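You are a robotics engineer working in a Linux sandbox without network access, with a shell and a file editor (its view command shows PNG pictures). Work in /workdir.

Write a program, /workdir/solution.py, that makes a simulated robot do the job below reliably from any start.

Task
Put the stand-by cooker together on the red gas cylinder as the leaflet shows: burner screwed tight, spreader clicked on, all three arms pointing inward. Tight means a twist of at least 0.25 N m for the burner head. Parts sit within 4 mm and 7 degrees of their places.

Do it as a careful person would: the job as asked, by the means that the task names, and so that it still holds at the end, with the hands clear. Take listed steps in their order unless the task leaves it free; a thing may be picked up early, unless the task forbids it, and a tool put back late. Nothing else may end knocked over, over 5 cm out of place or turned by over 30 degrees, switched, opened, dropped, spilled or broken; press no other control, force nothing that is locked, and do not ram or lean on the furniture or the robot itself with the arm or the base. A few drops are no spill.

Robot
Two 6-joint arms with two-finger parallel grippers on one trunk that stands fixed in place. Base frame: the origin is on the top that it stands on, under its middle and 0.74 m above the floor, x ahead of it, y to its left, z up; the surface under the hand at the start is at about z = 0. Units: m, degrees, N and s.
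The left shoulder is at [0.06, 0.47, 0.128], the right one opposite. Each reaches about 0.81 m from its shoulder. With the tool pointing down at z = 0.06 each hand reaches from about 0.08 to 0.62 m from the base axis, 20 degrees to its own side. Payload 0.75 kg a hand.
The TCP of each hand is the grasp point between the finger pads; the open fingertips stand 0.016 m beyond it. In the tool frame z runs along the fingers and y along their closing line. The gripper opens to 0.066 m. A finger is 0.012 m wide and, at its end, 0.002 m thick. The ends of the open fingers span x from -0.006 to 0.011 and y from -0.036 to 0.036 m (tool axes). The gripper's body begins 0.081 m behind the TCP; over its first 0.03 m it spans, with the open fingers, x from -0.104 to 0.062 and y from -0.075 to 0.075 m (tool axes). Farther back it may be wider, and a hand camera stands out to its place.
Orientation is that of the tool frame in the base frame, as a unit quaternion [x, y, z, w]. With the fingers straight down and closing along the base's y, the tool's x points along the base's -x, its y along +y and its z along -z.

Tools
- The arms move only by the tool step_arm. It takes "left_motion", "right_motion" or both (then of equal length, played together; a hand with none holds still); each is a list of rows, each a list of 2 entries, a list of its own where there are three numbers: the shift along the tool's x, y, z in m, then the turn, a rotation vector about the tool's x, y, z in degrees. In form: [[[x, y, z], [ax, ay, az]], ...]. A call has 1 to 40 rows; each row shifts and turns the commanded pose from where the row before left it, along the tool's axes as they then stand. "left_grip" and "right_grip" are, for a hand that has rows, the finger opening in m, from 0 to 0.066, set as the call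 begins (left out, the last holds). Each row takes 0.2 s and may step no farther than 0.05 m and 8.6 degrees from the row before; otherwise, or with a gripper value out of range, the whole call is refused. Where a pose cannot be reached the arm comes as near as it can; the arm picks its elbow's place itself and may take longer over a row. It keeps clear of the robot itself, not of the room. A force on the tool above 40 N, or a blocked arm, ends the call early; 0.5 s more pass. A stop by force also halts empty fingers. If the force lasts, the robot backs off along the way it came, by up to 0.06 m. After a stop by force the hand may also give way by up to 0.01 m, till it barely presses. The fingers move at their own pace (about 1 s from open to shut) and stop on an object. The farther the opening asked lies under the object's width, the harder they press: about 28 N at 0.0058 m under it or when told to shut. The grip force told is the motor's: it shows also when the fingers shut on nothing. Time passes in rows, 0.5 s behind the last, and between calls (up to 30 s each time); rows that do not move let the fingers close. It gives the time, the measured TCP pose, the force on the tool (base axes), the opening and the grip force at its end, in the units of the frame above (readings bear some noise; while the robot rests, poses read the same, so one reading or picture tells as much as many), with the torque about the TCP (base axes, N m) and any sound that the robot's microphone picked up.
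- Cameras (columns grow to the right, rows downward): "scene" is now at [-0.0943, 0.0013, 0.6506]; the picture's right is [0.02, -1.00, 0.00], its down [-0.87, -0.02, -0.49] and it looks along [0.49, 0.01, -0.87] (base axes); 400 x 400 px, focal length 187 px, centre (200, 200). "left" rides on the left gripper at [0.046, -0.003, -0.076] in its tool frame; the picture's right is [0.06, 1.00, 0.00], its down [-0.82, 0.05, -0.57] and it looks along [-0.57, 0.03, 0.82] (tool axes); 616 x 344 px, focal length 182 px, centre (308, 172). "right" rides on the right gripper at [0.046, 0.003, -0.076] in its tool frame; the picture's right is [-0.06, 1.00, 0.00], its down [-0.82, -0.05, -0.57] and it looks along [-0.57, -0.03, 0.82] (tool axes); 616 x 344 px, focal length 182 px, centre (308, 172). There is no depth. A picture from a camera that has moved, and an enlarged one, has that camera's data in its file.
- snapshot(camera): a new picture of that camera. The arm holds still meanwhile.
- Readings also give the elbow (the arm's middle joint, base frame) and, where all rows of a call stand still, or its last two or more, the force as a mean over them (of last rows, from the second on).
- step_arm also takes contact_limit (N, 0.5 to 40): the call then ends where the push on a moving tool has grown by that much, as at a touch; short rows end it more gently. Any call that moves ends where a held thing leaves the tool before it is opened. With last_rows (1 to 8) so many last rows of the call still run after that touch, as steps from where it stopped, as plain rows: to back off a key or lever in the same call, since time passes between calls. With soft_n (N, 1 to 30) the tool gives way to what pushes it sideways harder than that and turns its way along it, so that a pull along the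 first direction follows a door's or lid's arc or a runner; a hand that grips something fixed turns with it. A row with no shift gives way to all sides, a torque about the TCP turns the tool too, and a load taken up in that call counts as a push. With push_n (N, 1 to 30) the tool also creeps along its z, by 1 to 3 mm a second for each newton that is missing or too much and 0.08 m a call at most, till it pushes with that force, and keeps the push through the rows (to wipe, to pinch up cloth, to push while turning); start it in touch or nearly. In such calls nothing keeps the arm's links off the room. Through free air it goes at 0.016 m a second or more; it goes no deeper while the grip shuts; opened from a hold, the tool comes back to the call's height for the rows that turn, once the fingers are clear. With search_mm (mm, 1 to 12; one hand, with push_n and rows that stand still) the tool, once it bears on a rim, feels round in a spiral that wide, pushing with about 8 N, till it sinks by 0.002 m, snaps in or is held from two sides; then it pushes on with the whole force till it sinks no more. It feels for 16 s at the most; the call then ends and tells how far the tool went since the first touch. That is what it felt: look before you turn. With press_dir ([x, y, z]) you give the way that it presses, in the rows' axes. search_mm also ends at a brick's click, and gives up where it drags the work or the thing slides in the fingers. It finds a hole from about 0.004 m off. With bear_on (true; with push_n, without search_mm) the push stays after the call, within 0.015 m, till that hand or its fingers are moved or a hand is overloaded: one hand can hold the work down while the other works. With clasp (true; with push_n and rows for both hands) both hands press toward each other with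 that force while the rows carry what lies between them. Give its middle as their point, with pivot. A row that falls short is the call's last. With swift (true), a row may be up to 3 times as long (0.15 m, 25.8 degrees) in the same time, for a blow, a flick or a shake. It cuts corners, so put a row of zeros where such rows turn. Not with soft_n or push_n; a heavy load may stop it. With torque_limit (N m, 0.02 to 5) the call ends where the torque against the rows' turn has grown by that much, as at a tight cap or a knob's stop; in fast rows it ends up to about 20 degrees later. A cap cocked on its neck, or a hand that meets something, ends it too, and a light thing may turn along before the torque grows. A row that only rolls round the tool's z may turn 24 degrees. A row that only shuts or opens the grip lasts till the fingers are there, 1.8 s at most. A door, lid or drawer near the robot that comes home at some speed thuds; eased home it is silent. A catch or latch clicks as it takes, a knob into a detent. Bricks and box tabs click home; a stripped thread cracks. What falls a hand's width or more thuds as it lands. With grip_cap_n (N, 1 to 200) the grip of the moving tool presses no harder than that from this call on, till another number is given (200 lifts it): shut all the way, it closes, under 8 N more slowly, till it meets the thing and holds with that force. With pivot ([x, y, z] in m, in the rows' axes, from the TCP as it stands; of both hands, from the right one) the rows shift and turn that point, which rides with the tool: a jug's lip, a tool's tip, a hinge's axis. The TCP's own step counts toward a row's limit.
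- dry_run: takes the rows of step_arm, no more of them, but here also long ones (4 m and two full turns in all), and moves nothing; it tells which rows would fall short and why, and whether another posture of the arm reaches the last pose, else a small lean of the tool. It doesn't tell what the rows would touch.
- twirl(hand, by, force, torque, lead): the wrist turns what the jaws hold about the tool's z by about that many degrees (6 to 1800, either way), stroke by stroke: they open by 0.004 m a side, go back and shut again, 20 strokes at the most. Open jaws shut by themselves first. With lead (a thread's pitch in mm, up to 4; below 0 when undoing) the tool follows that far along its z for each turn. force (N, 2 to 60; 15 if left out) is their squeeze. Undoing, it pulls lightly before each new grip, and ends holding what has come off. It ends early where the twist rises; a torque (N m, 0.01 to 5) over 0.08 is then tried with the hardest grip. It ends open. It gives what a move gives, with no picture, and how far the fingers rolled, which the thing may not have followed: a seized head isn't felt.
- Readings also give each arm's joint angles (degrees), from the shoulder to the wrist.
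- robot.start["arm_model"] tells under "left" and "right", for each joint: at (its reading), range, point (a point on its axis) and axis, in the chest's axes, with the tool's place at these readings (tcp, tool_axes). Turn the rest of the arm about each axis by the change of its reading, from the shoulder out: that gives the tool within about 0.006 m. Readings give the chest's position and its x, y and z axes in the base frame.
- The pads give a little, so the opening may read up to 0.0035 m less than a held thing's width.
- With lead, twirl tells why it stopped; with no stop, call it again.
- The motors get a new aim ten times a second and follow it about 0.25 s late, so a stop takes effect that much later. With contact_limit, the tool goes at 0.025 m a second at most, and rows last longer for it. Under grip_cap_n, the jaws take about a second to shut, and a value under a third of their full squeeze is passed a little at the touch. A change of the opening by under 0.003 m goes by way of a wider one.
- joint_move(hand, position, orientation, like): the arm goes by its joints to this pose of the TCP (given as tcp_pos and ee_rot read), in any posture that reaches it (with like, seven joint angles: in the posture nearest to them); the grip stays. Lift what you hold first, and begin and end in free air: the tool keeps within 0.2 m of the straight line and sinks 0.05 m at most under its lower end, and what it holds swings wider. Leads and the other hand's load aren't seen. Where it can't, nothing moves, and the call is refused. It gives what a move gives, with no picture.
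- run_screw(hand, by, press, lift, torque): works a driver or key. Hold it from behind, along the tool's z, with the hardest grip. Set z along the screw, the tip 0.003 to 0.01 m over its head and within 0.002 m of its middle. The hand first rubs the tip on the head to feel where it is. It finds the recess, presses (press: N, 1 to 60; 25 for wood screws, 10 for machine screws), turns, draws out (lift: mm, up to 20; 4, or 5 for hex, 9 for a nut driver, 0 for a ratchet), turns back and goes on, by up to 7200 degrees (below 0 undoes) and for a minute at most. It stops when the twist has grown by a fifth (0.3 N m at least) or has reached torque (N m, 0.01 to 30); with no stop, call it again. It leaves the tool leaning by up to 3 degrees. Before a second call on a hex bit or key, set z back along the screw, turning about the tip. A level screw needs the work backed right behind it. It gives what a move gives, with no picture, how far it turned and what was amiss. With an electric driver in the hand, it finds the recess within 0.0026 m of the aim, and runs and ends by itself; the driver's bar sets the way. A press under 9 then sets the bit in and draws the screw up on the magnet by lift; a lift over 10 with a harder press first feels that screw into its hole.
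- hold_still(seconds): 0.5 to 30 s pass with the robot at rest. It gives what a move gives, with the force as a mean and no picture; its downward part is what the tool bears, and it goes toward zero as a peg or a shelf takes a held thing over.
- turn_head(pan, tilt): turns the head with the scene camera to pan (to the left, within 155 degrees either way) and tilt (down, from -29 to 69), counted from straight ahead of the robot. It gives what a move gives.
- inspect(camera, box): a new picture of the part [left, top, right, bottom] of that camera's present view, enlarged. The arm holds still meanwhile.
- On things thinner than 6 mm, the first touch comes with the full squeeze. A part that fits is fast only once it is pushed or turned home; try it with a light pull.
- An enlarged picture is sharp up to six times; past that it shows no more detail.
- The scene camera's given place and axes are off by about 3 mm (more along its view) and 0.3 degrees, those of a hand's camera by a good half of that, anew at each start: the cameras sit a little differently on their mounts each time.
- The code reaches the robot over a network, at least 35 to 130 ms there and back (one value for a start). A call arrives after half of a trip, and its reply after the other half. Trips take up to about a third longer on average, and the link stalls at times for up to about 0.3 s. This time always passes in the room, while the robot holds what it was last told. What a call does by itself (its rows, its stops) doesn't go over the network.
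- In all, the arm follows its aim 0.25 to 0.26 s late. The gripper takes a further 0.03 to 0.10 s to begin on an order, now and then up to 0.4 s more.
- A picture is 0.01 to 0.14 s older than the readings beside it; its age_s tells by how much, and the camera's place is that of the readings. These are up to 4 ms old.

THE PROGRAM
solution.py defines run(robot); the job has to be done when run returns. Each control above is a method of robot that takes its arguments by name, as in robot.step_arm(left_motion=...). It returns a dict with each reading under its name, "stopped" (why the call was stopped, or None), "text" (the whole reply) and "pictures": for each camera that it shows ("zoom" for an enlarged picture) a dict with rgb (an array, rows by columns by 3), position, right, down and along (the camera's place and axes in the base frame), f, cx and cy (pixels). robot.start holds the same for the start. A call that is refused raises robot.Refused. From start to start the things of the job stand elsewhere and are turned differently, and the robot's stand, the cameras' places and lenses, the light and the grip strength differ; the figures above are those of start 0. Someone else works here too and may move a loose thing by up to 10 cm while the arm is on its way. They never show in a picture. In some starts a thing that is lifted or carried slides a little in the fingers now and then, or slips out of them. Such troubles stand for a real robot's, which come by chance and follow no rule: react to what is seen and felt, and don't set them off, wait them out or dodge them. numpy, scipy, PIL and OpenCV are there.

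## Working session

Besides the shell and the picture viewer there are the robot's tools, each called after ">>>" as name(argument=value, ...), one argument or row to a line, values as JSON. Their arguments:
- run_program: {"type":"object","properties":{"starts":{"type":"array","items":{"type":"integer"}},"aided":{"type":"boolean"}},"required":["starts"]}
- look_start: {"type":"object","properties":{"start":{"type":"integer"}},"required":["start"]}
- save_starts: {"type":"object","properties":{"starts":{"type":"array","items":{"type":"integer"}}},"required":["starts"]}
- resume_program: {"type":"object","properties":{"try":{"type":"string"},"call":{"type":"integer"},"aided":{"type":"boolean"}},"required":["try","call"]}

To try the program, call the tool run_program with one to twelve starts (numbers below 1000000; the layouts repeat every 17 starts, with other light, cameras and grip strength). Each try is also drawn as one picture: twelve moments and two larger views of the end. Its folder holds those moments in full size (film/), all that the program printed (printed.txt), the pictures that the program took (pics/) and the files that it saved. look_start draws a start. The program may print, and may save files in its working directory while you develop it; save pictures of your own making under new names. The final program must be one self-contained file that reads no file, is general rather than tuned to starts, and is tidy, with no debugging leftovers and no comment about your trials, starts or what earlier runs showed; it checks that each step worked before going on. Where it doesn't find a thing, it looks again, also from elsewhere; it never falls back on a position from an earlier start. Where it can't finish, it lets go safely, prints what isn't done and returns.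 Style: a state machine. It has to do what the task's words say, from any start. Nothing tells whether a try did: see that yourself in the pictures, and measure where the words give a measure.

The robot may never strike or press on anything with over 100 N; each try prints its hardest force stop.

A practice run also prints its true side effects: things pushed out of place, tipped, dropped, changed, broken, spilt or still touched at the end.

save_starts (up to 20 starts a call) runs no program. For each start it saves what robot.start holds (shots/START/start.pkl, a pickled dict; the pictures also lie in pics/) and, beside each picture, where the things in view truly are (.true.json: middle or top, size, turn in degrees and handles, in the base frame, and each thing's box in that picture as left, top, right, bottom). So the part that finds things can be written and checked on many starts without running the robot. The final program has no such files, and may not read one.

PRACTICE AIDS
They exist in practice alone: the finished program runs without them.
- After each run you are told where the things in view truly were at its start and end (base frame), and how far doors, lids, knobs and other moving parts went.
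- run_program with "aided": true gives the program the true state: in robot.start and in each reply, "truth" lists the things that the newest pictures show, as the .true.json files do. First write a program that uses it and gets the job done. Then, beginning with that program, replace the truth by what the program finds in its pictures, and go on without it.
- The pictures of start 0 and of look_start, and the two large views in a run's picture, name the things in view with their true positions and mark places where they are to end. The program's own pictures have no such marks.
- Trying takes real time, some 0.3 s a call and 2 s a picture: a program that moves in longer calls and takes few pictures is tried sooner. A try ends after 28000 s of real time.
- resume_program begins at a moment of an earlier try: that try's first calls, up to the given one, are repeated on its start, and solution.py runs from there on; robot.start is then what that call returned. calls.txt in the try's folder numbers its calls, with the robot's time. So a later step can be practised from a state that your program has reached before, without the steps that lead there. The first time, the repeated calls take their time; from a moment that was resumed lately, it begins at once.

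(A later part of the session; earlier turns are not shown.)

View /workdir/runs/039_start317/film.png

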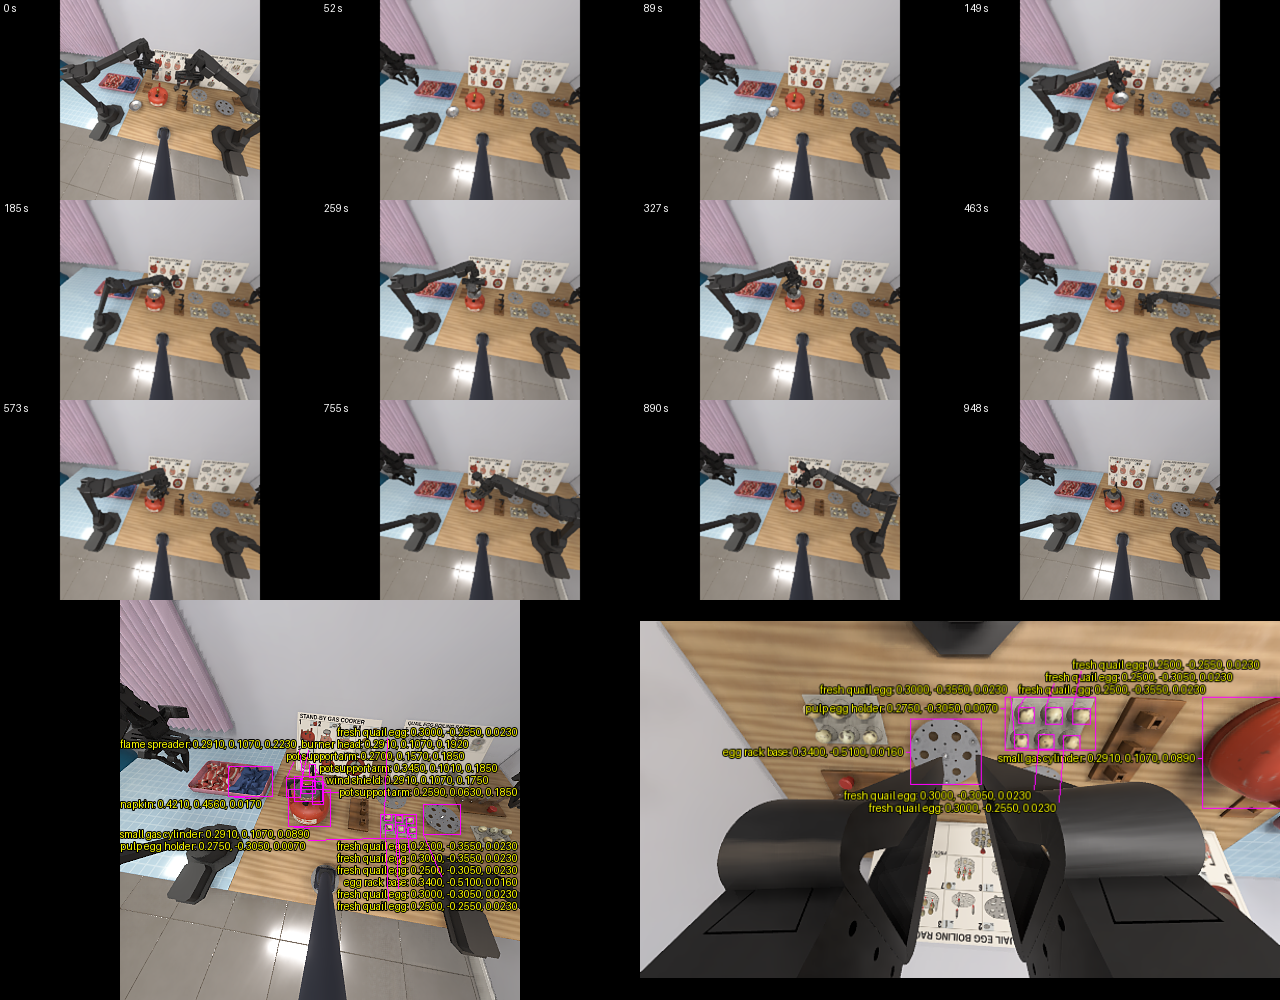

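```bash
cd /workdir/dev; cat p10_geom.py p20_shape.py p30_parts.py
```

```text
"""Puts the stand-by gas cooker together: wind shield, burner head, flame spreader, three arms.

The program is a state machine (see Job).  Parts and hands are located by fitting the outlines of
their shapes to the edges in the pictures of the three cameras.  Lengths are in metres.
"""
import heapq
import itertools
import re
from collections import Counter, namedtuple

import cv2
import numpy as np
from scipy.optimize import least_squares
from scipy.spatial import ConvexHull
from scipy.spatial.transform import Rotation

MM = 0.001
DEG = np.pi / 180
UP = np.array([0.0, 0.0, 1.0])


# ---------------------------------------------------------------------------- poses

def pose(p=(0, 0, 0), rotvec=(0, 0, 0)):
    T = np.eye(4)
    T[:3, :3] = cv2.Rodrigues(np.array(rotvec, float))[0]
    T[:3, 3] = p
    return T


def shift(x=0.0, y=0.0, z=0.0):
    return pose((x, y, z))


def turn(axis, degrees):
    return pose(rotvec=np.eye(3)['xyz'.index(axis)] * degrees * DEG)


def inv(T):
    U = np.eye(4)
    U[:3, :3] = T[:3, :3].T
    U[:3, 3] = -T[:3, :3].T @ T[:3, 3]
    return U


def apply(T, points):
    return np.asarray(points) @ T[:3, :3].T + T[:3, 3]


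def rotvec(T):
    return Rotation.from_matrix(T[:3, :3]).as_rotvec()


def unit(v):
    return v / (np.linalg.norm(v, axis=-1, keepdims=True) + 1e-12)


def dot(a, b):
    return (a * b).sum(-1)


def angle(a, b):
    return np.arccos(np.clip(dot(unit(a), unit(b)), -1, 1)) / DEG


def heading(v):
    return np.arctan2(v[1], v[0]) / DEG


def wrap(degrees, period=360):
    return (degrees + period / 2) % period - period / 2


def aligning(a, b):
    """The least rotation that takes direction a to direction b."""
    axis = np.cross(a, b)
    if np.linalg.norm(axis) < 1e-9:
        axis = np.cross(a, [0.6, 0.8, 0.1])
    return pose(rotvec=unit(axis) * angle(a, b) * DEG)


def about(point, T):
    """The rotation T, made about a point."""
    return pose(point) @ T @ pose(-np.asarray(point))


def gap(A, B):
    """Distance and angle (degrees) between two poses."""
    return np.linalg.norm(A[:3, 3] - B[:3, 3]), np.linalg.norm(rotvec(inv(A) @ B)) / DEG


def between(A, B, share):
    T = A @ pose(rotvec=rotvec(inv(A) @ B) * share)
    T[:3, 3] = A[:3, 3] + share * (B[:3, 3] - A[:3, 3])
    return T


# ---------------------------------------------------------------------------- shapes

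# The way in which the colour changes on stepping from the background onto a part.
ANY, RED, DARK, BRASS, GREY = (0, 0, 0), (0.8, -0.5, -0.3), (-0.6, -0.6, -0.6), (0.3, 0.4, -0.85), (-0.85, -0.1, 0.5)
# Hues, as the ranges of log(red / green) and log(green / blue).
GREY_HUE, BRASS_HUE = ((-0.2, 0.25), (-0.15, 0.19)), ((0.0, 0.5), (0.45, 2.0))


class Shape:
    """A solid, kept as triangles (what it hides), sharp edges and turned faces (its outline) and blocks."""

    def __init__(self, hue=None):
        self.hue = hue
        self.triangles = np.zeros((0, 3, 3))
        self.edges = np.zeros((0, 17))  # point, tangent, two face normals, tone, convex, weight
        self.turned = []
        self.blocks = []

    def block(self, z0, z1, a=0.0, b=0.0, r=0.0, T=np.eye(4), wall=np.inf):
        """Adds room (mm) to keep out of: a box of half sides a and b, grown by r round its z; solid, or just a wall."""
        self.blocks.append((T @ shift(z=(z0 + z1) / 2 * MM), np.array([a, b, (z1 - z0) / 2]) * MM, r * MM, wall * MM))
        return self

    @property
    def corners(self):
        return self.triangles.reshape(-1, 3)

    @property
    def middle(self):
        return (self.corners.min(0) + self.corners.max(0)) / 2

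    @property
    def skin(self):
        """Points spread over the solid's edges."""
        return self.edges[np.unique(np.round(self.edges[:, :3] / 0.012), axis=0, return_index=True)[1], :3]

    def add(self, other, T):
        """Adds another shape at a pose."""
        self.triangles = np.vstack([self.triangles, apply(T, other.triangles)])
        e = other.edges
        self._add_edges(T, e[:, :3], e[:, 3:6], e[:, 6:9], e[:, 9:12], e[:, 12:15], e[:, 15:16], e[:, 16:])
        self.turned += [(T @ place, *rest) for place, *rest in other.turned]
        self.blocks += [(T @ place, *rest) for place, *rest in other.blocks]
        return self

    def _add_edges(self, T, points, tangents, n1, n2, tone, convex, weight):
        R, rows = T[:3, :3].T, np.ones((len(points), 1))
        self.edges = np.vstack([self.edges, np.hstack([
            apply(T, points), rows * tangents @ R, rows * n1 @ R, rows * n2 @ R,
            rows * tone, rows * convex, rows * weight])])

    def _add_line(self, T, a, b, n1, n2, tone, convex, weight, step):
        count = max(1, round(np.linalg.norm(b - a) / (step * MM)))
        s = (np.arange(count)[:, None] + 1) / (count + 1)
        self._add_edges(T, a + s * (b - a), unit(b - a), n1, n2, tone, convex, weight)

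    def _add_quads(self, T, a, b, c, d):
        quads = apply(T, np.stack([a, b, c, d], -2).reshape(-1, 4, 3))
        self.triangles = np.vstack([self.triangles, quads[:, [0, 1, 2]], quads[:, [0, 2, 3]]])

    def lathe(self, profile, tone, T=np.eye(4), step=1.5, weight=1.0, sides=24):
        """Adds a turned solid.  The profile (radius, height in mm) has the solid on its left."""
        profile = np.array(profile, float) * MM
        along = unit(np.diff(profile, axis=0))
        normals = along[:, ::-1] * [1, -1]

        def swept(rz, phi):
            return np.stack([rz[0] * np.cos(phi), rz[0] * np.sin(phi), rz[1] + 0 * phi], -1)

        rings = np.array([swept(p, np.linspace(0, 2 * np.pi, sides + 1)) for p in profile])
        self._add_quads(T, rings[:-1, :-1], rings[:-1, 1:], rings[1:, 1:], rings[1:, :-1])
        first, last = normals.copy(), normals.copy()
        for i in range(1, len(profile) - 1):
            if angle(normals[i - 1], normals[i]) < 25:
                last[i - 1] = first[i] = unit(normals[i - 1] + normals[i])
                continue
            phi = np.linspace(0, 2 * np.pi, max(20, int(2 * np.pi * profile[i, 0] / (step * MM))), endpoint=False)
            self._add_edges(T, swept(profile[i], phi), swept((1, 0), phi + np.pi / 2), swept(normals[i - 1], phi),
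                            swept(normals[i], phi), tone, along[i] @ normals[i - 1] < 0, weight)
        samples = []
        for i in range(len(along)):
            count = max(1, round(np.linalg.norm(profile[i + 1] - profile[i]) / (0.05 * step * MM)))
            s = (np.arange(count)[:, None] + 0.5) / count
            samples.append(np.hstack([profile[i] * (1 - s) + profile[i + 1] * s, first[i] * (1 - s) + last[i] * s]))
        self.turned.append((T, np.vstack(samples), tone, weight, step * MM))
        return self

    def prism(self, polygon, z0, z1, tone, T=np.eye(4), step=1.5, weight=1.0, caps=(0, 1), lid=None):
        """Adds a polygon (mm; solid on its left, seen whole from its first corner) drawn out along z.

        caps tells which ends have edges; a lid (a second polygon) makes the far end a ring."""
        low, high = (np.c_[polygon, np.full(len(polygon), z)] * MM for z in (z0, z1))
        low2, high2 = np.roll(low, -1, 0), np.roll(high, -1, 0)
        self._add_quads(T, low, low2, high2, high)
        if lid is None:
            for ring, ring2 in ((low, low2), (high, high2)):
                self._add_quads(T, ring, ring2, 0 * ring + ring[0], 0 * ring + ring[0])
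        elif len(lid):
            inner = np.c_[lid, np.full(len(lid), z1)] * MM
            self._add_quads(T, high, high2, np.roll(inner, -1, 0), inner)
        along = unit(low2 - low)
        normals = np.cross(along, UP)

        for i in range(len(polygon)):
            if angle(normals[i - 1], normals[i]) > 25:
                self._add_line(T, low[i], high[i], normals[i - 1], normals[i], tone, along[i] @ normals[i - 1] < 0, weight, step)
            if 0 in caps:
                self._add_line(T, low[i], low2[i], normals[i], -UP, tone, True, weight, step)
            if 1 in caps:
                self._add_line(T, high[i], high2[i], normals[i], UP, tone, True, weight, step)
        return self

    def hull(self, corners, tone, step=1.5, weight=1.0):
        """Adds the convex solid round some corners (mm)."""
        hull = ConvexHull(np.array(corners, float) * MM)
        self.triangles = np.vstack([self.triangles, hull.points[hull.simplices]])
        for i, neighbours in enumerate(hull.neighbors):
            for k, j in enumerate(neighbours):
                n1, n2 = hull.equations[[i, j], :3]
                if i < j and angle(n1, n2) > 25 and weight:
                    a, b = hull.points[np.delete(hull.simplices[i], k)]
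                    self._add_line(np.eye(4), a, b, n1, n2, tone, True, weight, step)
        return self

    def outline(self, eye):
        """The edges that face an eye: points, normals of their sight planes, tones and weights."""
        points, tangents, n1, n2, tones = (self.edges[:, k:k + 3] for k in range(0, 15, 3))
        convex, sight = self.edges[:, 15] > 0, unit(eye - points)
        front1, front2 = dot(n1, sight) > 0, dot(n2, sight) > 0
        planes = unit(np.cross(tangents, sight))
        planes *= np.where(dot(planes, n1 + n2) < 0, -1, 1)[:, None]
        rim = front1 != front2
        rows = [np.hstack([points, planes, tones * rim[:, None], self.edges[:, 16:] * np.where(rim, 1, 0.6)[:, None]])
                [np.where(convex, front1 | front2, front1 & front2)]]
        for T, samples, tone, weight, step in self.turned:
            x, y, z = apply(inv(T), eye)
            r, h, nr, nz = samples.T
            cos = (nr * r + nz * (h - z)) / (np.maximum(nr, 1e-9) * np.hypot(x, y) + 1e-12)
            r, h, nr, nz, cos = np.vstack([samples.T, cos])[:, (np.abs(cos) < 1) & (nr > 0.01)]
            half = np.arccos(cos)
            strides = np.sqrt(np.diff(r) ** 2 + np.diff(h) ** 2 + (np.diff(half) * r[1:]) ** 2)
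            spaced = np.nonzero(np.diff(np.round(np.cumsum(np.minimum(strides / step, 1)))))[0]
            r, h, nr, nz, half = (values[spaced] for values in (r, h, nr, nz, half))
            for side in (-1, 1):
                phi = np.arctan2(y, x) + side * half
                c, s, ones = np.cos(phi), np.sin(phi), np.ones((len(phi), 1))
                rows.append(np.hstack([apply(T, np.c_[r * c, r * s, h]), unit(np.c_[nr * c, nr * s, nz]) @ T[:3, :3].T,
                                       ones * tone, ones * weight]))
        rows = np.vstack(rows)
        return rows[rows[:, 9] > 0]


def rectangle(a, b):
    return [(-a, -b), (a, -b), (a, b), (-a, b)]


def hidden(points, triangles, margin=2 * MM):
    """Which points lie behind a triangle; both are in the frame of a camera."""
    triangles = triangles[triangles[:, :, 2].min(1) > 0.005]
    flat = (triangles[:, :, :2] / triangles[:, :, 2:]).astype(np.float32)
    spots = (points[:, :2] / points[:, 2:]).astype(np.float32)
    low, high = flat.min(1), flat.max(1)
    i, j = np.nonzero((spots[:, :1] >= low[:, 0]) & (spots[:, :1] <= high[:, 0])
                      & (spots[:, 1:] >= low[:, 1]) & (spots[:, 1:] <= high[:, 1]))
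    arms = flat[j] - spots[i, None]
    areas = arms[:, [1, 2, 0], 0] * arms[:, [2, 0, 1], 1] - arms[:, [1, 2, 0], 1] * arms[:, [2, 0, 1], 0]
    total = areas.sum(1, keepdims=True)
    shares = areas / np.where(np.abs(total) < 1e-12, np.nan, total)
    covers = (shares > -1e-4).all(1) & (dot(shares, 1 / triangles[j, :, 2]) * (points[i, 2] - margin) > 1)
    result = np.zeros(len(points), bool)
    result[i[covers]] = True
    return result


def make_cylinder():
    body = [(56, 14.4), (68, 17.8), (77.5, 22.1), (85.8, 25.9), (89.6, 33.1), (91, 42), (90.7, 85), (88.9, 96.4),
            (84.4, 104.5), (77.5, 111.4), (68.2, 117.5), (55.9, 121.6), (41.4, 124.9), (24, 126.8), (0, 127.5)]
    s = Shape().lathe(body, RED, step=2.5, weight=0.5, sides=32)
    s.lathe([(12, 126), (12, 158), (0, 158)], ANY, sides=12).lathe([(4.6, 158), (4.3, 178), (0, 178)], ANY, sides=8)
    return s.block(0, 102, r=90).block(0, 115, r=78).block(0, 126, r=56).block(0, 154, r=58).block(0, 178, r=12)


def make_socket():
    s = Shape().prism(rectangle(8.2, 7), 116, 158, RED, caps=(1,), lid=rectangle(5.5, 4.5)).block(100, 158, 8, 7)
    return s.prism(rectangle(5.5, 4.5)[::-1], 157, 158, ANY, caps=(1,), lid=(), weight=1.5)


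def make_shield():
    profile = [(6, 0), (28.5, 0), (56, 19), (56, 33), (54, 33), (54, 20), (28, 2), (6, 2), (6, 0)]
    return Shape(GREY_HUE).lathe(profile, GREY, step=2.5, sides=32).block(0, 12, r=42).block(10, 33, r=56, wall=4)


def make_head():
    profile = [(0, 1.5), (4.8, 1.5), (6.6, 0), (9.7, 0), (9.7, 25), (26, 37), (26, 57), (4, 57), (4, 63), (0, 63)]
    return Shape(GREY_HUE).lathe(profile, GREY).block(0, 63, r=4).block(0, 30, r=12).block(30, 57, r=24)


def make_spreader():
    s = Shape(BRASS_HUE).lathe([(0, 7), (4.5, 7), (4.5, 0), (20.4, 0), (20.4, 8.7)], BRASS, weight=0.5).block(0, 12, r=22)
    return s.lathe([(0, 8.7), (21.9, 8.7), (21.9, 11.6), (0, 11.6)], BRASS)


def make_arm():
    """A pot support arm: its foot at the origin, its bar along x."""
    profile = [(5, 94.5), (12.5, 101.3), (42, 106), (42, 115), (-1.7, 115), (-5, 111.7), (-5, 0), (5, 0)]
    s = Shape(GREY_HUE).prism(profile, -4, 4, DARK, turn('x', 90))
    heights, across = s.edges[:, 2], np.abs(s.edges[:, 4]) > 0.9
    top = (heights > 0.105) & (across | (s.edges[:, 0] < 10 * MM) & (heights > 0.111))
    s.edges[top, 12:15] = GREY  # these faces catch the light
    s.edges = np.repeat(s.edges, np.where(top | (heights < 0.1 * MM), 4, 1), 0)  # the short ends alone tell how far it has slid
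    return s.block(0, 115, 5, 4).block(103, 115, 23.5, 4, T=shift(18.5 * MM))


def make_holder():
    T = shift(14 * MM)
    s = Shape().prism(rectangle(45.7, 85.7), 0, 12, ANY, T, step=4, weight=0.5).block(0, 12, 45, 85, T=T)
    for y in (-55, 0, 55):
        T = shift(y=y * MM)
        s.prism(rectangle(11, 10), 12, 51, ANY, T, step=2.5, weight=0.5, caps=(1,), lid=rectangle(5.5, 4.5))
        s.block(0, 51, 11, 10, T=T)
    return s


def make_leaflet():
    """The leaflet's printed face, leaning back from its foot; other leaflets may stand to its right."""
    T = turn('y', 30)
    return Shape().prism(rectangle(0.5, 210), 0, 300, ANY, T, step=8).block(0, 303, 100, 470, T=T @ shift(0.1, -0.25))


def make_tray():
    ways = [(np.cos(a), np.sin(a)) for a in (np.arange(16) + 0.5) * np.pi / 8]
    corners = [(np.sign(c) * 80 + r * c, np.sign(s) * 175 + r * s, z) for c, s in ways for r, z in ((15, 0), (25, 40))]
    return Shape().hull(corners, RED, step=8).block(0, 38, 80, 175, 21)


def make_stand():
    """The robot's own fixed parts: the head's pole and the arms' bases."""
    s = Shape().block(0, 700, r=30).block(0, 70, r=50)
    for y in (-0.47, 0.47):
        s.block(0, 150, r=60, T=shift(0.06, y)).block(0, 20, r=95, T=shift(0.06, y))
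    return s


def make_fingers(width):
    s = Shape()
    tip = [(-2.2, 0.3, 1.3, 16.5), (7.9, 0.3, 1.3, 16.5), (19.4, 2.8, 21.4, -37), (-18.4, 3.9, 21.4, -37)]
    root = [(20, 4, 26, -36), (-19, 4, 23, -37), (27, 5, 29, -42), (27, 5, 29, -52), (-26, 5, 29, -52), (20, 6, 27, -72), (-20, 6, 27, -72)]
    for side, (corners, weight) in itertools.product((-1, 1), ((tip, 1), (root, 0))):
        s.hull([(x, side * (y + width / 2 / MM), z) for x, *ys, z in corners for y in ys], DARK, 1.0, weight)
    s.edges = s.edges[s.edges[:, 2] > -30 * MM]
    return s


def hand_balls(width):
    """Balls (x, y, z, radius) in the tool's frame that take in the fingers, the gripper and its cameras."""
    levels = [(16, -3, 8, 2), (3, -7, 11, 6), (-10, -10, 14, 11), (-23, -14, 17, 16), (-37, -19, 20, 23), (-50, -26, 27, 29), (-68, -20, 20, 27)]
    fingers = [(x, side * (width / 2 / MM + y), z, 0) for z, x0, x1, thick in levels
               for x in (x0, (x0 + x1) / 2, x1) for y in (thick / 6, thick) for side in (-1, 1)]
    rail = [(0, y, -92, 21) for y in range(-60, 61, 20)]
    cameras = [(50, 0, -84, 14), (30, 0, -88, 10), (-80, -12, -120, 25), (-80, 12, -120, 25), (-45, 0, -130, 22)]
    return np.array(fingers + rail + cameras + [(0, 0, z, 36) for z in (-120, -145, -170, -200)]) * MM
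```

```bash
cd /workdir/dev; cat p40_fit.py p50_kin.py
```

```text
# ---------------------------------------------------------------------------- fitting shapes to pictures

class Body:
    """Something with an uncertain pose T in the frame of its parent; doubt is in mm and degrees."""

    def __init__(self, shape, T, doubt=None, parent=None):
        self.shape, self.parent = shape, parent
        self.expect(T, doubt)

    def expect(self, T, doubt=None):
        self.T, self.prior = T.copy(), T.copy()
        self.doubt = None
        if doubt is not None:
            shifts, turns = (np.maximum(np.ones(3) * d, 1e-3) for d in doubt)
            self.doubt = np.r_[shifts * MM, turns * DEG]
        return self

    def place(self, T, parent=...):
        """Puts the body at a pose in the base frame, if told so with a new parent."""
        if parent is not ...:
            self.parent = parent
        self.expect(T if self.parent is None else inv(self.parent.world) @ T)

    @property
    def world(self):
        return self.T if self.parent is None else self.parent.world @ self.T

    @property
    def chain(self):
        return [self] + ([] if self.parent is None else self.parent.chain)

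    @property
    def surprise(self):
        """The pose's departure from the expected one, in standard deviations."""
        D = inv(self.prior) @ self.T
        return np.r_[D[:3, 3], rotvec(D)] / self.doubt


def camera_pose(picture):
    T = pose(picture['position'])
    T[:3, :3] = Rotation.from_matrix(np.stack([picture[k] for k in ('right', 'down', 'along')], 1)).as_matrix()
    return T


def sample(image, pixels):
    """The image's values at pixel positions of any shape."""
    flat = (pixels.reshape(-1, 2) - 0.5).astype(np.float32)
    padded = np.vstack([flat, np.zeros((-len(flat) % 256, 2), np.float32)]).reshape(-1, 256, 2)
    values = cv2.remap(image, padded, None, cv2.INTER_LINEAR, borderMode=cv2.BORDER_CONSTANT)
    return values.reshape(len(padded) * 256, -1)[:len(flat)].reshape(pixels.shape[:-1] + (-1,))


class View:
    """A picture, and the body that carried its camera."""

    def __init__(self, picture, carrier, mount):
        self.rgb, self.f = picture['rgb'], picture['f']
        self.centre = np.array([picture['cx'], picture['cy']])
        self.size = np.array(self.rgb.shape[1::-1])
        self.carrier, self.mount = carrier, mount
        self._slopes, self._tints = {}, {}

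    @property
    def camera(self):
        return self.carrier.world @ self.mount

    def reduced(self, scale):
        rgb = cv2.resize(self.rgb, None, fx=scale, fy=scale, interpolation=cv2.INTER_AREA)
        cx, cy = self.centre * scale
        return View(dict(rgb=rgb, f=self.f * scale, cx=cx, cy=cy), self.carrier, self.mount)

    def pixels(self, local):
        return self.centre + self.f * local[..., :2] / np.maximum(local[..., 2:], 1e-3)

    def project(self, points):
        return self.pixels(apply(inv(self.camera), points))

    def holds(self, pixels, border=3):
        return ((pixels > border) & (pixels < self.size - border)).all(-1)

    def on_plane(self, pixels, height):
        """Where the sight lines through pixels meet a level plane."""
        C = self.camera
        rays = np.concatenate([(pixels - self.centre) / self.f, np.ones_like(pixels[..., :1])], -1) @ C[:3, :3].T
        return C[:3, 3] + rays * (height - C[2, 3]) / np.minimum(rays[..., 2:], -1e-3)

    def contrast(self, pixels, normals, tones, blur=1.0):
        """How clear an edge with these normals is at these pixels: (0 to 1, steepness)."""
        if blur not in self._slopes:
            smooth = cv2.GaussianBlur(self.rgb.astype(np.float32), (0, 0), blur)
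            self._slopes[blur] = (cv2.Sobel(smooth, -1, 1, 0, scale=blur / 8), cv2.Sobel(smooth, -1, 0, 1, scale=blur / 8),
                                  cv2.GaussianBlur(smooth.mean(2), (0, 0), 2 * blur))
        gx, gy, light = (sample(image, pixels) for image in self._slopes[blur])
        nx, ny = normals[..., :1].astype(np.float32), normals[..., 1:].astype(np.float32)
        across = gx * nx + gy * ny
        steep = np.sqrt(dot(across, across))
        along = gx * ny - gy * nx
        clear = np.maximum(steep - 1.5 * np.sqrt(dot(along, along)) - 0.4, 0) / (light[..., 0] + 30)
        agrees = np.clip(1 - 2 * dot(across, tones.astype(np.float32)) / (steep + 1e-6), 0.3, 1)
        return agrees * clear / (clear + 0.03), steep

    def shows(self, local, bodies, border):
        """Which points, in the camera's frame, lie in the picture and behind none of some bodies."""
        seen = (local[:, 2] > 0.01) & self.holds(self.pixels(local), border)
        for body in bodies:
            if body.shape is not None and seen.any():
                seen[seen] = ~hidden(local[seen], apply(inv(self.camera) @ body.world, body.shape.triangles))
        return seen

    def outline(self, body, others=(), border=-40):
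        """The rows of a body's outline that this camera sees, with other bodies in the way."""
        rows = body.shape.outline(apply(inv(body.world), self.camera[:3, 3]))
        return rows[self.shows(apply(inv(self.camera) @ body.world, rows[:, :3]), {body, *others}, border)]

    def bared(self, body, others):
        """The share of a body's outline that other bodies don't hide."""
        return len(self.outline(body, others)) / max(len(self.outline(body)), 1)

    def marks(self, T, rows):
        """Pixels, pixel normals and depths of outline rows when their body is at T."""
        T = inv(self.camera) @ T
        local = apply(T, rows[:, :3])
        return self.pixels(local), unit((rows[:, 3:6] @ T[:3, :3].T)[:, :2]), local[:, 2]

    def edges_near(self, pixels, normals, tones, reach):
        """Up to four edges across each mark: their offsets along its normal and their clearness."""
        stride = max(1.0, reach / 12)
        offsets = np.arange(-np.ceil(reach / stride) - 1, np.ceil(reach / stride) + 2) * stride
        clear, steep = self.contrast(pixels[:, None] + offsets[:, None] * normals[:, None], normals[:, None],
                                     tones[:, None], 1.0 if stride < 1.6 else 2.0)
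        before, here, after = steep[:, :-2], steep[:, 1:-1], steep[:, 2:]
        clear = clear[:, 1:-1] * (here > before) * (here >= after) * self.holds(pixels)[:, None]
        dark = (tones == DARK).all(1)
        if dark.any():  # a dark part's edge has grey on its inner side, which a shadow's edge has not
            within = pixels[dark, None] + (offsets[1:-1, None] - 2 - stride) * normals[dark, None]
            clear[dark] *= 0.15 + 0.85 * sample(self.tint(GREY_HUE), within)[..., 0]
        peaks = offsets[1:-1] + stride * np.clip((after - before) / (2 * (2 * here - before - after) + 1e-6), -1, 1)
        best = np.argsort(-clear * np.exp(-(peaks / reach) ** 2), axis=1)[:, :4]
        return np.take_along_axis(peaks, best, 1), np.take_along_axis(clear, best, 1)

    def match(self, body, others=(), enough=50):
        """The share of a body's visible outline that lies on edges; too few marks count for less."""
        rows = self.outline(body, others)
        pixels, normals, depth = self.marks(body.world, rows)
        weights = rows[:, 9] * self.holds(pixels)
        if weights.sum() < 5:
            return 0.0
        width = np.hypot(0.9, 0.5 * MM * self.f / depth)[:, None]
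        offsets, clear = self.edges_near(pixels, normals, rows[:, 6:9], max(3.0, 2 * width.max()))
        return (np.minimum(2 * clear, 1) * np.exp(-0.5 * (offsets / width) ** 2)).max(1) @ weights / max(weights.sum(), enough)

    def tint(self, hue):
        """How well each pixel has a hue."""
        if hue not in self._tints:
            red, green, blue = np.moveaxis(np.log(cv2.GaussianBlur(self.rgb, (0, 0), 1).astype(np.float32) + 8), 2, 0)
            self._tints[hue] = np.prod([np.clip(0.5 + np.minimum(value - low, high - value) / 0.12, 0, 1)
                                        for value, (low, high) in zip((red - green, green - blue), hue)], axis=0)
        return self._tints[hue]

    def cover(self, body, nearer_than=np.inf):
        """The pixels that a body covers."""
        mask, local = np.zeros(self.rgb.shape[:2], np.uint8), apply(inv(self.camera) @ body.world, body.shape.triangles)
        depths = local[:, :, 2]
        for triangle in self.pixels(local[(depths.min(1) > 0.005) & (depths.max(1) < nearer_than)]).astype(np.int32):
            cv2.fillConvexPoly(mask, triangle, 1)
        return mask

    def likeness(self, body, others=()):
        """The match of a body's outline, weighed by how its hue stands out from what is round it."""
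        match = self.match(body, others)
        if not body.shape.hue or not match:
            return match
        depth = apply(inv(self.camera) @ body.world, body.shape.middle)[2]
        inside = self.cover(body)
        away = cv2.distanceTransform(1 - inside, cv2.DIST_L2, 3) * depth / self.f
        outside = ring = (away > 2 * MM) & (away < 10 * MM)
        for other in others:
            inside = inside & (1 - self.cover(other, depth))
            outside = outside & (1 - self.cover(other))
        tint = self.tint(body.shape.hue)
        within = (tint * inside).sum() / (inside.sum() + 20)
        without = (tint * outside).sum() / (max(outside.sum(), 0.6 * ring.sum()) + 20)
        return match * (0.5 + 0.7 * min(within / 0.75, 1) - 0.4 * without)


def fit(sightings, others=(), spreads=(4, 2, 1, 0.5), trust=1.0):
    """Moves the uncertain bodies and camera carriers till outlines lie on edges.

    sightings are (view, body) pairs; spreads tell, round by round, how far off (mm) an edge may be."""
    free = list(dict.fromkeys(b for view, body in sightings for b in body.chain + view.carrier.chain if b.doubt is not None))
    others = [*others, *(body for _, body in sightings)]
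    for spread in spreads:
        found = []
        for view, body in sightings:
            rows = view.outline(body, others)
            if len(rows) < 5:
                continue
            pixels, normals, depth = view.marks(body.world, rows)
            scale = MM * view.f / depth
            width = np.hypot(0.8, spread * scale)
            offsets, clear = view.edges_near(pixels, normals, rows[:, 6:9], max(3.0, 2.5 * np.median(width)))
            found.append((view, body, rows, normals, dot(pixels, normals)[:, None] + offsets, clear, width, np.hypot(1.0, 0.3 * scale)))
        for _ in range(4):
            doubts = np.concatenate([b.doubt for b in free])
            H, g = np.diag(doubts ** -2.0), -np.concatenate([b.surprise for b in free]) / doubts
            for view, body, rows, normals, targets, clear, width, noise in found:
                C, points = view.camera, apply(body.world, rows[:, :3])
                local = apply(inv(C), points)
                misses = targets - dot(view.pixels(local), normals)[:, None]
                votes = clear * np.exp(-0.5 * (misses / width[:, None]) ** 2)
                votes /= votes.sum(1, keepdims=True) + 0.2
                slope = np.c_[normals, -dot(normals, local[:, :2]) / local[:, 2]] * view.f / local[:, 2:] @ C[:3, :3].T
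                J = np.zeros((len(rows), len(g)))
                for k, b in enumerate(free):
                    sign = (b in body.chain) - (b in view.carrier.chain)
                    if sign:
                        W = b.world
                        J[:, 6 * k:6 * k + 6] = sign * np.c_[slope @ W[:3, :3], np.cross(points - W[:3, 3], slope) @ W[:3, :3]]
                weights = trust * rows[:, 9] / (noise * np.maximum(noise, width))
                H += J.T @ (J * (weights * votes.sum(1))[:, None])
                g += J.T @ (weights * dot(votes, misses))
            step = np.linalg.solve(H, g).reshape(-1, 6)
            for b, d in zip(free, step):
                b.T = b.T @ pose(d[:3], d[3:])


# ---------------------------------------------------------------------------- searching in pictures

class Sieve:
    """A reduced picture's edges, sorted by their direction, for trying an outline at very many poses."""

    WAYS = 16

    def __init__(self, view, pixels_apart):
        self.view, self.maps = view.reduced(min(1.0, 2.0 / pixels_apart)), {}

    def _map(self, tone):
        if tone not in self.maps:
            pixels = np.moveaxis(np.indices(self.view.size), 0, -1) + 0.5
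            ways = np.arange(self.WAYS) * 2 * np.pi / self.WAYS
            clear = np.array([self.view.contrast(pixels, np.array([np.cos(a), np.sin(a)]), np.array(tone))[0] for a in ways])
            clutter = cv2.GaussianBlur(clear.mean(0), (0, 0), 4)
            self.maps[tone] = np.pad(clear - clutter, ((0, 0), (1, 1), (1, 1)))
        return self.maps[tone]

    def scores(self, T, rows, shifts, marks=80):
        """How well outline rows lie on edges when their body, at T, is shifted by each of some shifts."""
        rows = rows[np.linspace(0, len(rows) - 1, min(marks, len(rows))).astype(int)]
        to_camera = inv(self.view.camera)
        normals = self.view.marks(T, rows)[1]
        ways = np.round(np.arctan2(normals[:, 1], normals[:, 0]) / (2 * np.pi) * self.WAYS).astype(int) % self.WAYS
        points, shifts = apply(to_camera @ T, rows[:, :3]), shifts @ to_camera[:3, :3].T
        scale = self.view.f / np.maximum(points[:, 2:] + shifts[:, 2], 0.01)
        u, v = (np.clip((points[:, k, None] + shifts[:, k]) * scale + self.view.centre[k] + 1, 0, self.view.size[k] + 1).astype(int)
                for k in (0, 1))
        return sum(row[9] * self._map(tuple(row[6:9]))[ways[i], u[i], v[i]] for i, row in enumerate(rows)) / rows[:, 9].sum()


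def leaders(scores, places, apart, count):
    """Indices of the best scores whose places lie apart."""
    chosen, scores = [], np.array(scores)
    while len(chosen) < count and scores.max() > 0:
        chosen.append(scores.argmax())
        scores[np.linalg.norm(places - places[chosen[-1]], axis=1) < apart] = 0
    return chosen


def grid(*ranges):
    """All combinations of values within +-reach at a step, for (reach, step) pairs."""
    values = [np.arange(-round(reach / step), round(reach / step) + 1) * step for reach, step in ranges]
    return np.stack(np.meshgrid(*values), -1).reshape(-1, len(ranges))


def sweep(view, shape, poses, shifts, step, doubt, others=(), count=6, level=False):
    """Tries a shape at some poses, each shifted by each of the shifts (a step apart).

    Gives the best few as (likeness, fitted body), the best first.  With level, the doubt's mm are along the base's axes."""
    local = apply(inv(view.camera) @ pose(apply(poses[0], shape.middle)), shifts)
    wide = np.ptp(shifts, axis=0).max() > 0.2
    if wide:
        seen = view.shows(local, others, -10)
        shifts, local = shifts[seen], local[seen]
    if not len(shifts):
        return []
    depth = max(np.median(local[:, 2]), 0.06)
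    sieve = Sieve(view, step * view.f / depth)
    scores = np.zeros((len(poses), len(shifts)))
    cells = np.unique(np.round(wide * (shifts - shifts.mean(0)) / (0.4 * depth)), axis=0, return_inverse=True)[1].ravel()
    for cell in range(cells.max() + 1):
        middle = shifts[cells == cell].mean(0)
        for k, T in enumerate(poses):
            rows = view.outline(Body(shape, pose(middle) @ T), () if wide else others, -400 if wide else -40)
            if len(rows) > 10:
                scores[k, cells == cell] = sieve.scores(pose(middle) @ T, rows, shifts[cells == cell] - middle)
    if shape.hue and wide:
        tint = cv2.GaussianBlur(sieve.view.tint(shape.hue), (0, 0), 0.01 * sieve.view.f / depth)
        scores *= 0.4 + sample(tint, sieve.view.pixels(local))[:, 0]
    k, i = np.unravel_index(np.argsort(-scores, axis=None)[:4000], scores.shape)
    marks = np.array([apply(T, shape.middle + np.diag(shape.corners.max(0) - shape.middle)) for T in poses])[k] + shifts[i, None]
    results = []
    for j in leaders(scores[k, i], marks.reshape(len(k), -1), 5 * step, count):
        T = pose(shifts[i[j]]) @ poses[k[j]]
        body = Body(shape, T, (np.sqrt(np.square(doubt[0]) @ T[:3, :3] ** 2), doubt[1]) if level else doubt)
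        fit([(view, body)], others, (0.7 * step / MM, 0.4 * step / MM, 0.2 * step / MM))
        results.append((view.likeness(body, others), body))
    return sorted(results, key=lambda result: -result[0])


def orient(view, body, others=(), reach=8.0):
    """Finds how a hand's camera is truly turned, to within reach degrees, from a body that it sees."""
    hand, C, rows = view.carrier, view.camera, view.outline(body, others)
    if len(rows) < 20:
        return 0.0
    sight = C @ aligning(UP, apply(inv(C) @ body.world, rows[:, :3].mean(0)))
    swings = grid((reach, 0.8), (reach, 0.8), (0.6 * reach, 1.6))
    turned = [sight @ pose(rotvec=swing * DEG) @ inv(sight) for swing in swings]
    sieve = Sieve(view, 0.8 * DEG * view.f)
    scores = [sieve.scores(T @ body.world, rows, np.zeros((1, 3)))[0] for T in turned]
    start, doubt, body.doubt, results = hand.T, body.doubt, None, []
    for i in leaders(scores, swings * [1, 1, 0.5], 1.6, 4):
        hand.T = inv(turned[i]) @ start
        fit([(view, body)], others, (5, 3, 2, 1.5, 1, 0.5))
        results.append((view.match(body, others), hand.T))
    body.doubt = doubt
    score, hand.T = max(results, key=lambda result: result[0], default=(0.0, start))
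    return score
# ---------------------------------------------------------------------------- arm kinematics

def turns(axis, degrees):
    """Rotation matrices about one axis for an array of angles."""
    c, s = np.cos(np.asarray(degrees) * DEG), np.sin(np.asarray(degrees) * DEG)
    k = 'xyz'.index(axis)
    i, j = (k + 1) % 3, (k + 2) % 3
    R = np.zeros(c.shape + (3, 3))
    R[..., k, k], R[..., i, i], R[..., j, j], R[..., j, i], R[..., i, j] = 1, c, c, s, -s
    return R


def downward(yaw=0.0, lean=0.0):
    """Fingers down, the camera's back toward the heading yaw; a lean swings the fingertips that way."""
    return turn('z', yaw) @ turn('y', 180 - lean)


class Linkage:
    """One arm's six joints (degrees): waist, shoulder, elbow, forearm roll, wrist pitch, wrist roll."""

    def __init__(self, model, chest):
        points = np.array(model['point'])
        self.limits = np.array(model['range'])[[0, 1, 3, 4, 5, 6]]
        self.shoulder = points[1] + chest
        self.side = np.sign(model['axis'][0][2])
        upper = points[3] - points[1]
        self.upper, self.fore = np.linalg.norm(upper), np.linalg.norm(points[5] - points[3])
        self.tool = np.linalg.norm(model['tcp'] - points[5])
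        self.crook = angle(upper, UP) * np.sign(model['at'][1] + 11) - model['at'][1]

    def links(self, q):
        """Elbow, wrist and tool pose for joint angles (or for rows of them)."""
        q = np.moveaxis(np.asarray(q, float), -1, 0)
        waist = turns('z', self.side * q[0])
        elbow = self.shoulder + (waist @ turns('y', q[1] + self.crook))[..., 2] * self.upper
        forearm = waist @ turns('y', q[1] + q[2] - 90)
        wrist = elbow + forearm[..., 0] * self.fore
        T = np.zeros(q[0].shape + (4, 4))
        T[..., :3, :3] = forearm @ turns('x', self.side * q[3]) @ turns('y', q[4]) @ turns('x', self.side * q[5]) @ turns('y', 90)
        T[..., :3, 3], T[..., 3, 3] = wrist + T[..., :3, 2] * self.tool, 1
        return elbow, wrist, T

    def forward(self, q):
        return self.links(q)[2]

    def inverse(self, T):
        """Joint angles (elbow up, wrist bent down) for tool poses; out of reach, the elbow gets under its limit."""
        d = T[..., :3, 3] - T[..., :3, 2] * self.tool - self.shoulder
        out, far = np.hypot(d[..., 0], d[..., 1]), np.linalg.norm(d, axis=-1)
        cos = (far ** 2 - self.upper ** 2 - self.fore ** 2) / (2 * self.upper * self.fore)
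        bend = np.arccos(np.clip(cos, -1, 1))
        waist = np.arctan2(d[..., 1], d[..., 0]) / DEG
        shoulder = (np.arctan2(out, d[..., 2]) - np.arctan2(self.fore * np.sin(bend), self.upper + self.fore * np.cos(bend))) / DEG - self.crook
        elbow = bend / DEG + self.crook
        W = np.swapaxes(turns('z', waist) @ turns('y', shoulder + elbow - 90), -1, -2) @ T[..., :3, :3] @ turns('y', -90)
        return np.stack([self.side * waist, shoulder, elbow - 1000 * np.maximum(cos - 1, 0),
                         self.side * np.arctan2(W[..., 1, 0], -W[..., 2, 0]) / DEG, np.arccos(np.clip(W[..., 0, 0], -1, 1)) / DEG,
                         self.side * np.arctan2(W[..., 0, 1], W[..., 0, 2]) / DEG], -1)
```

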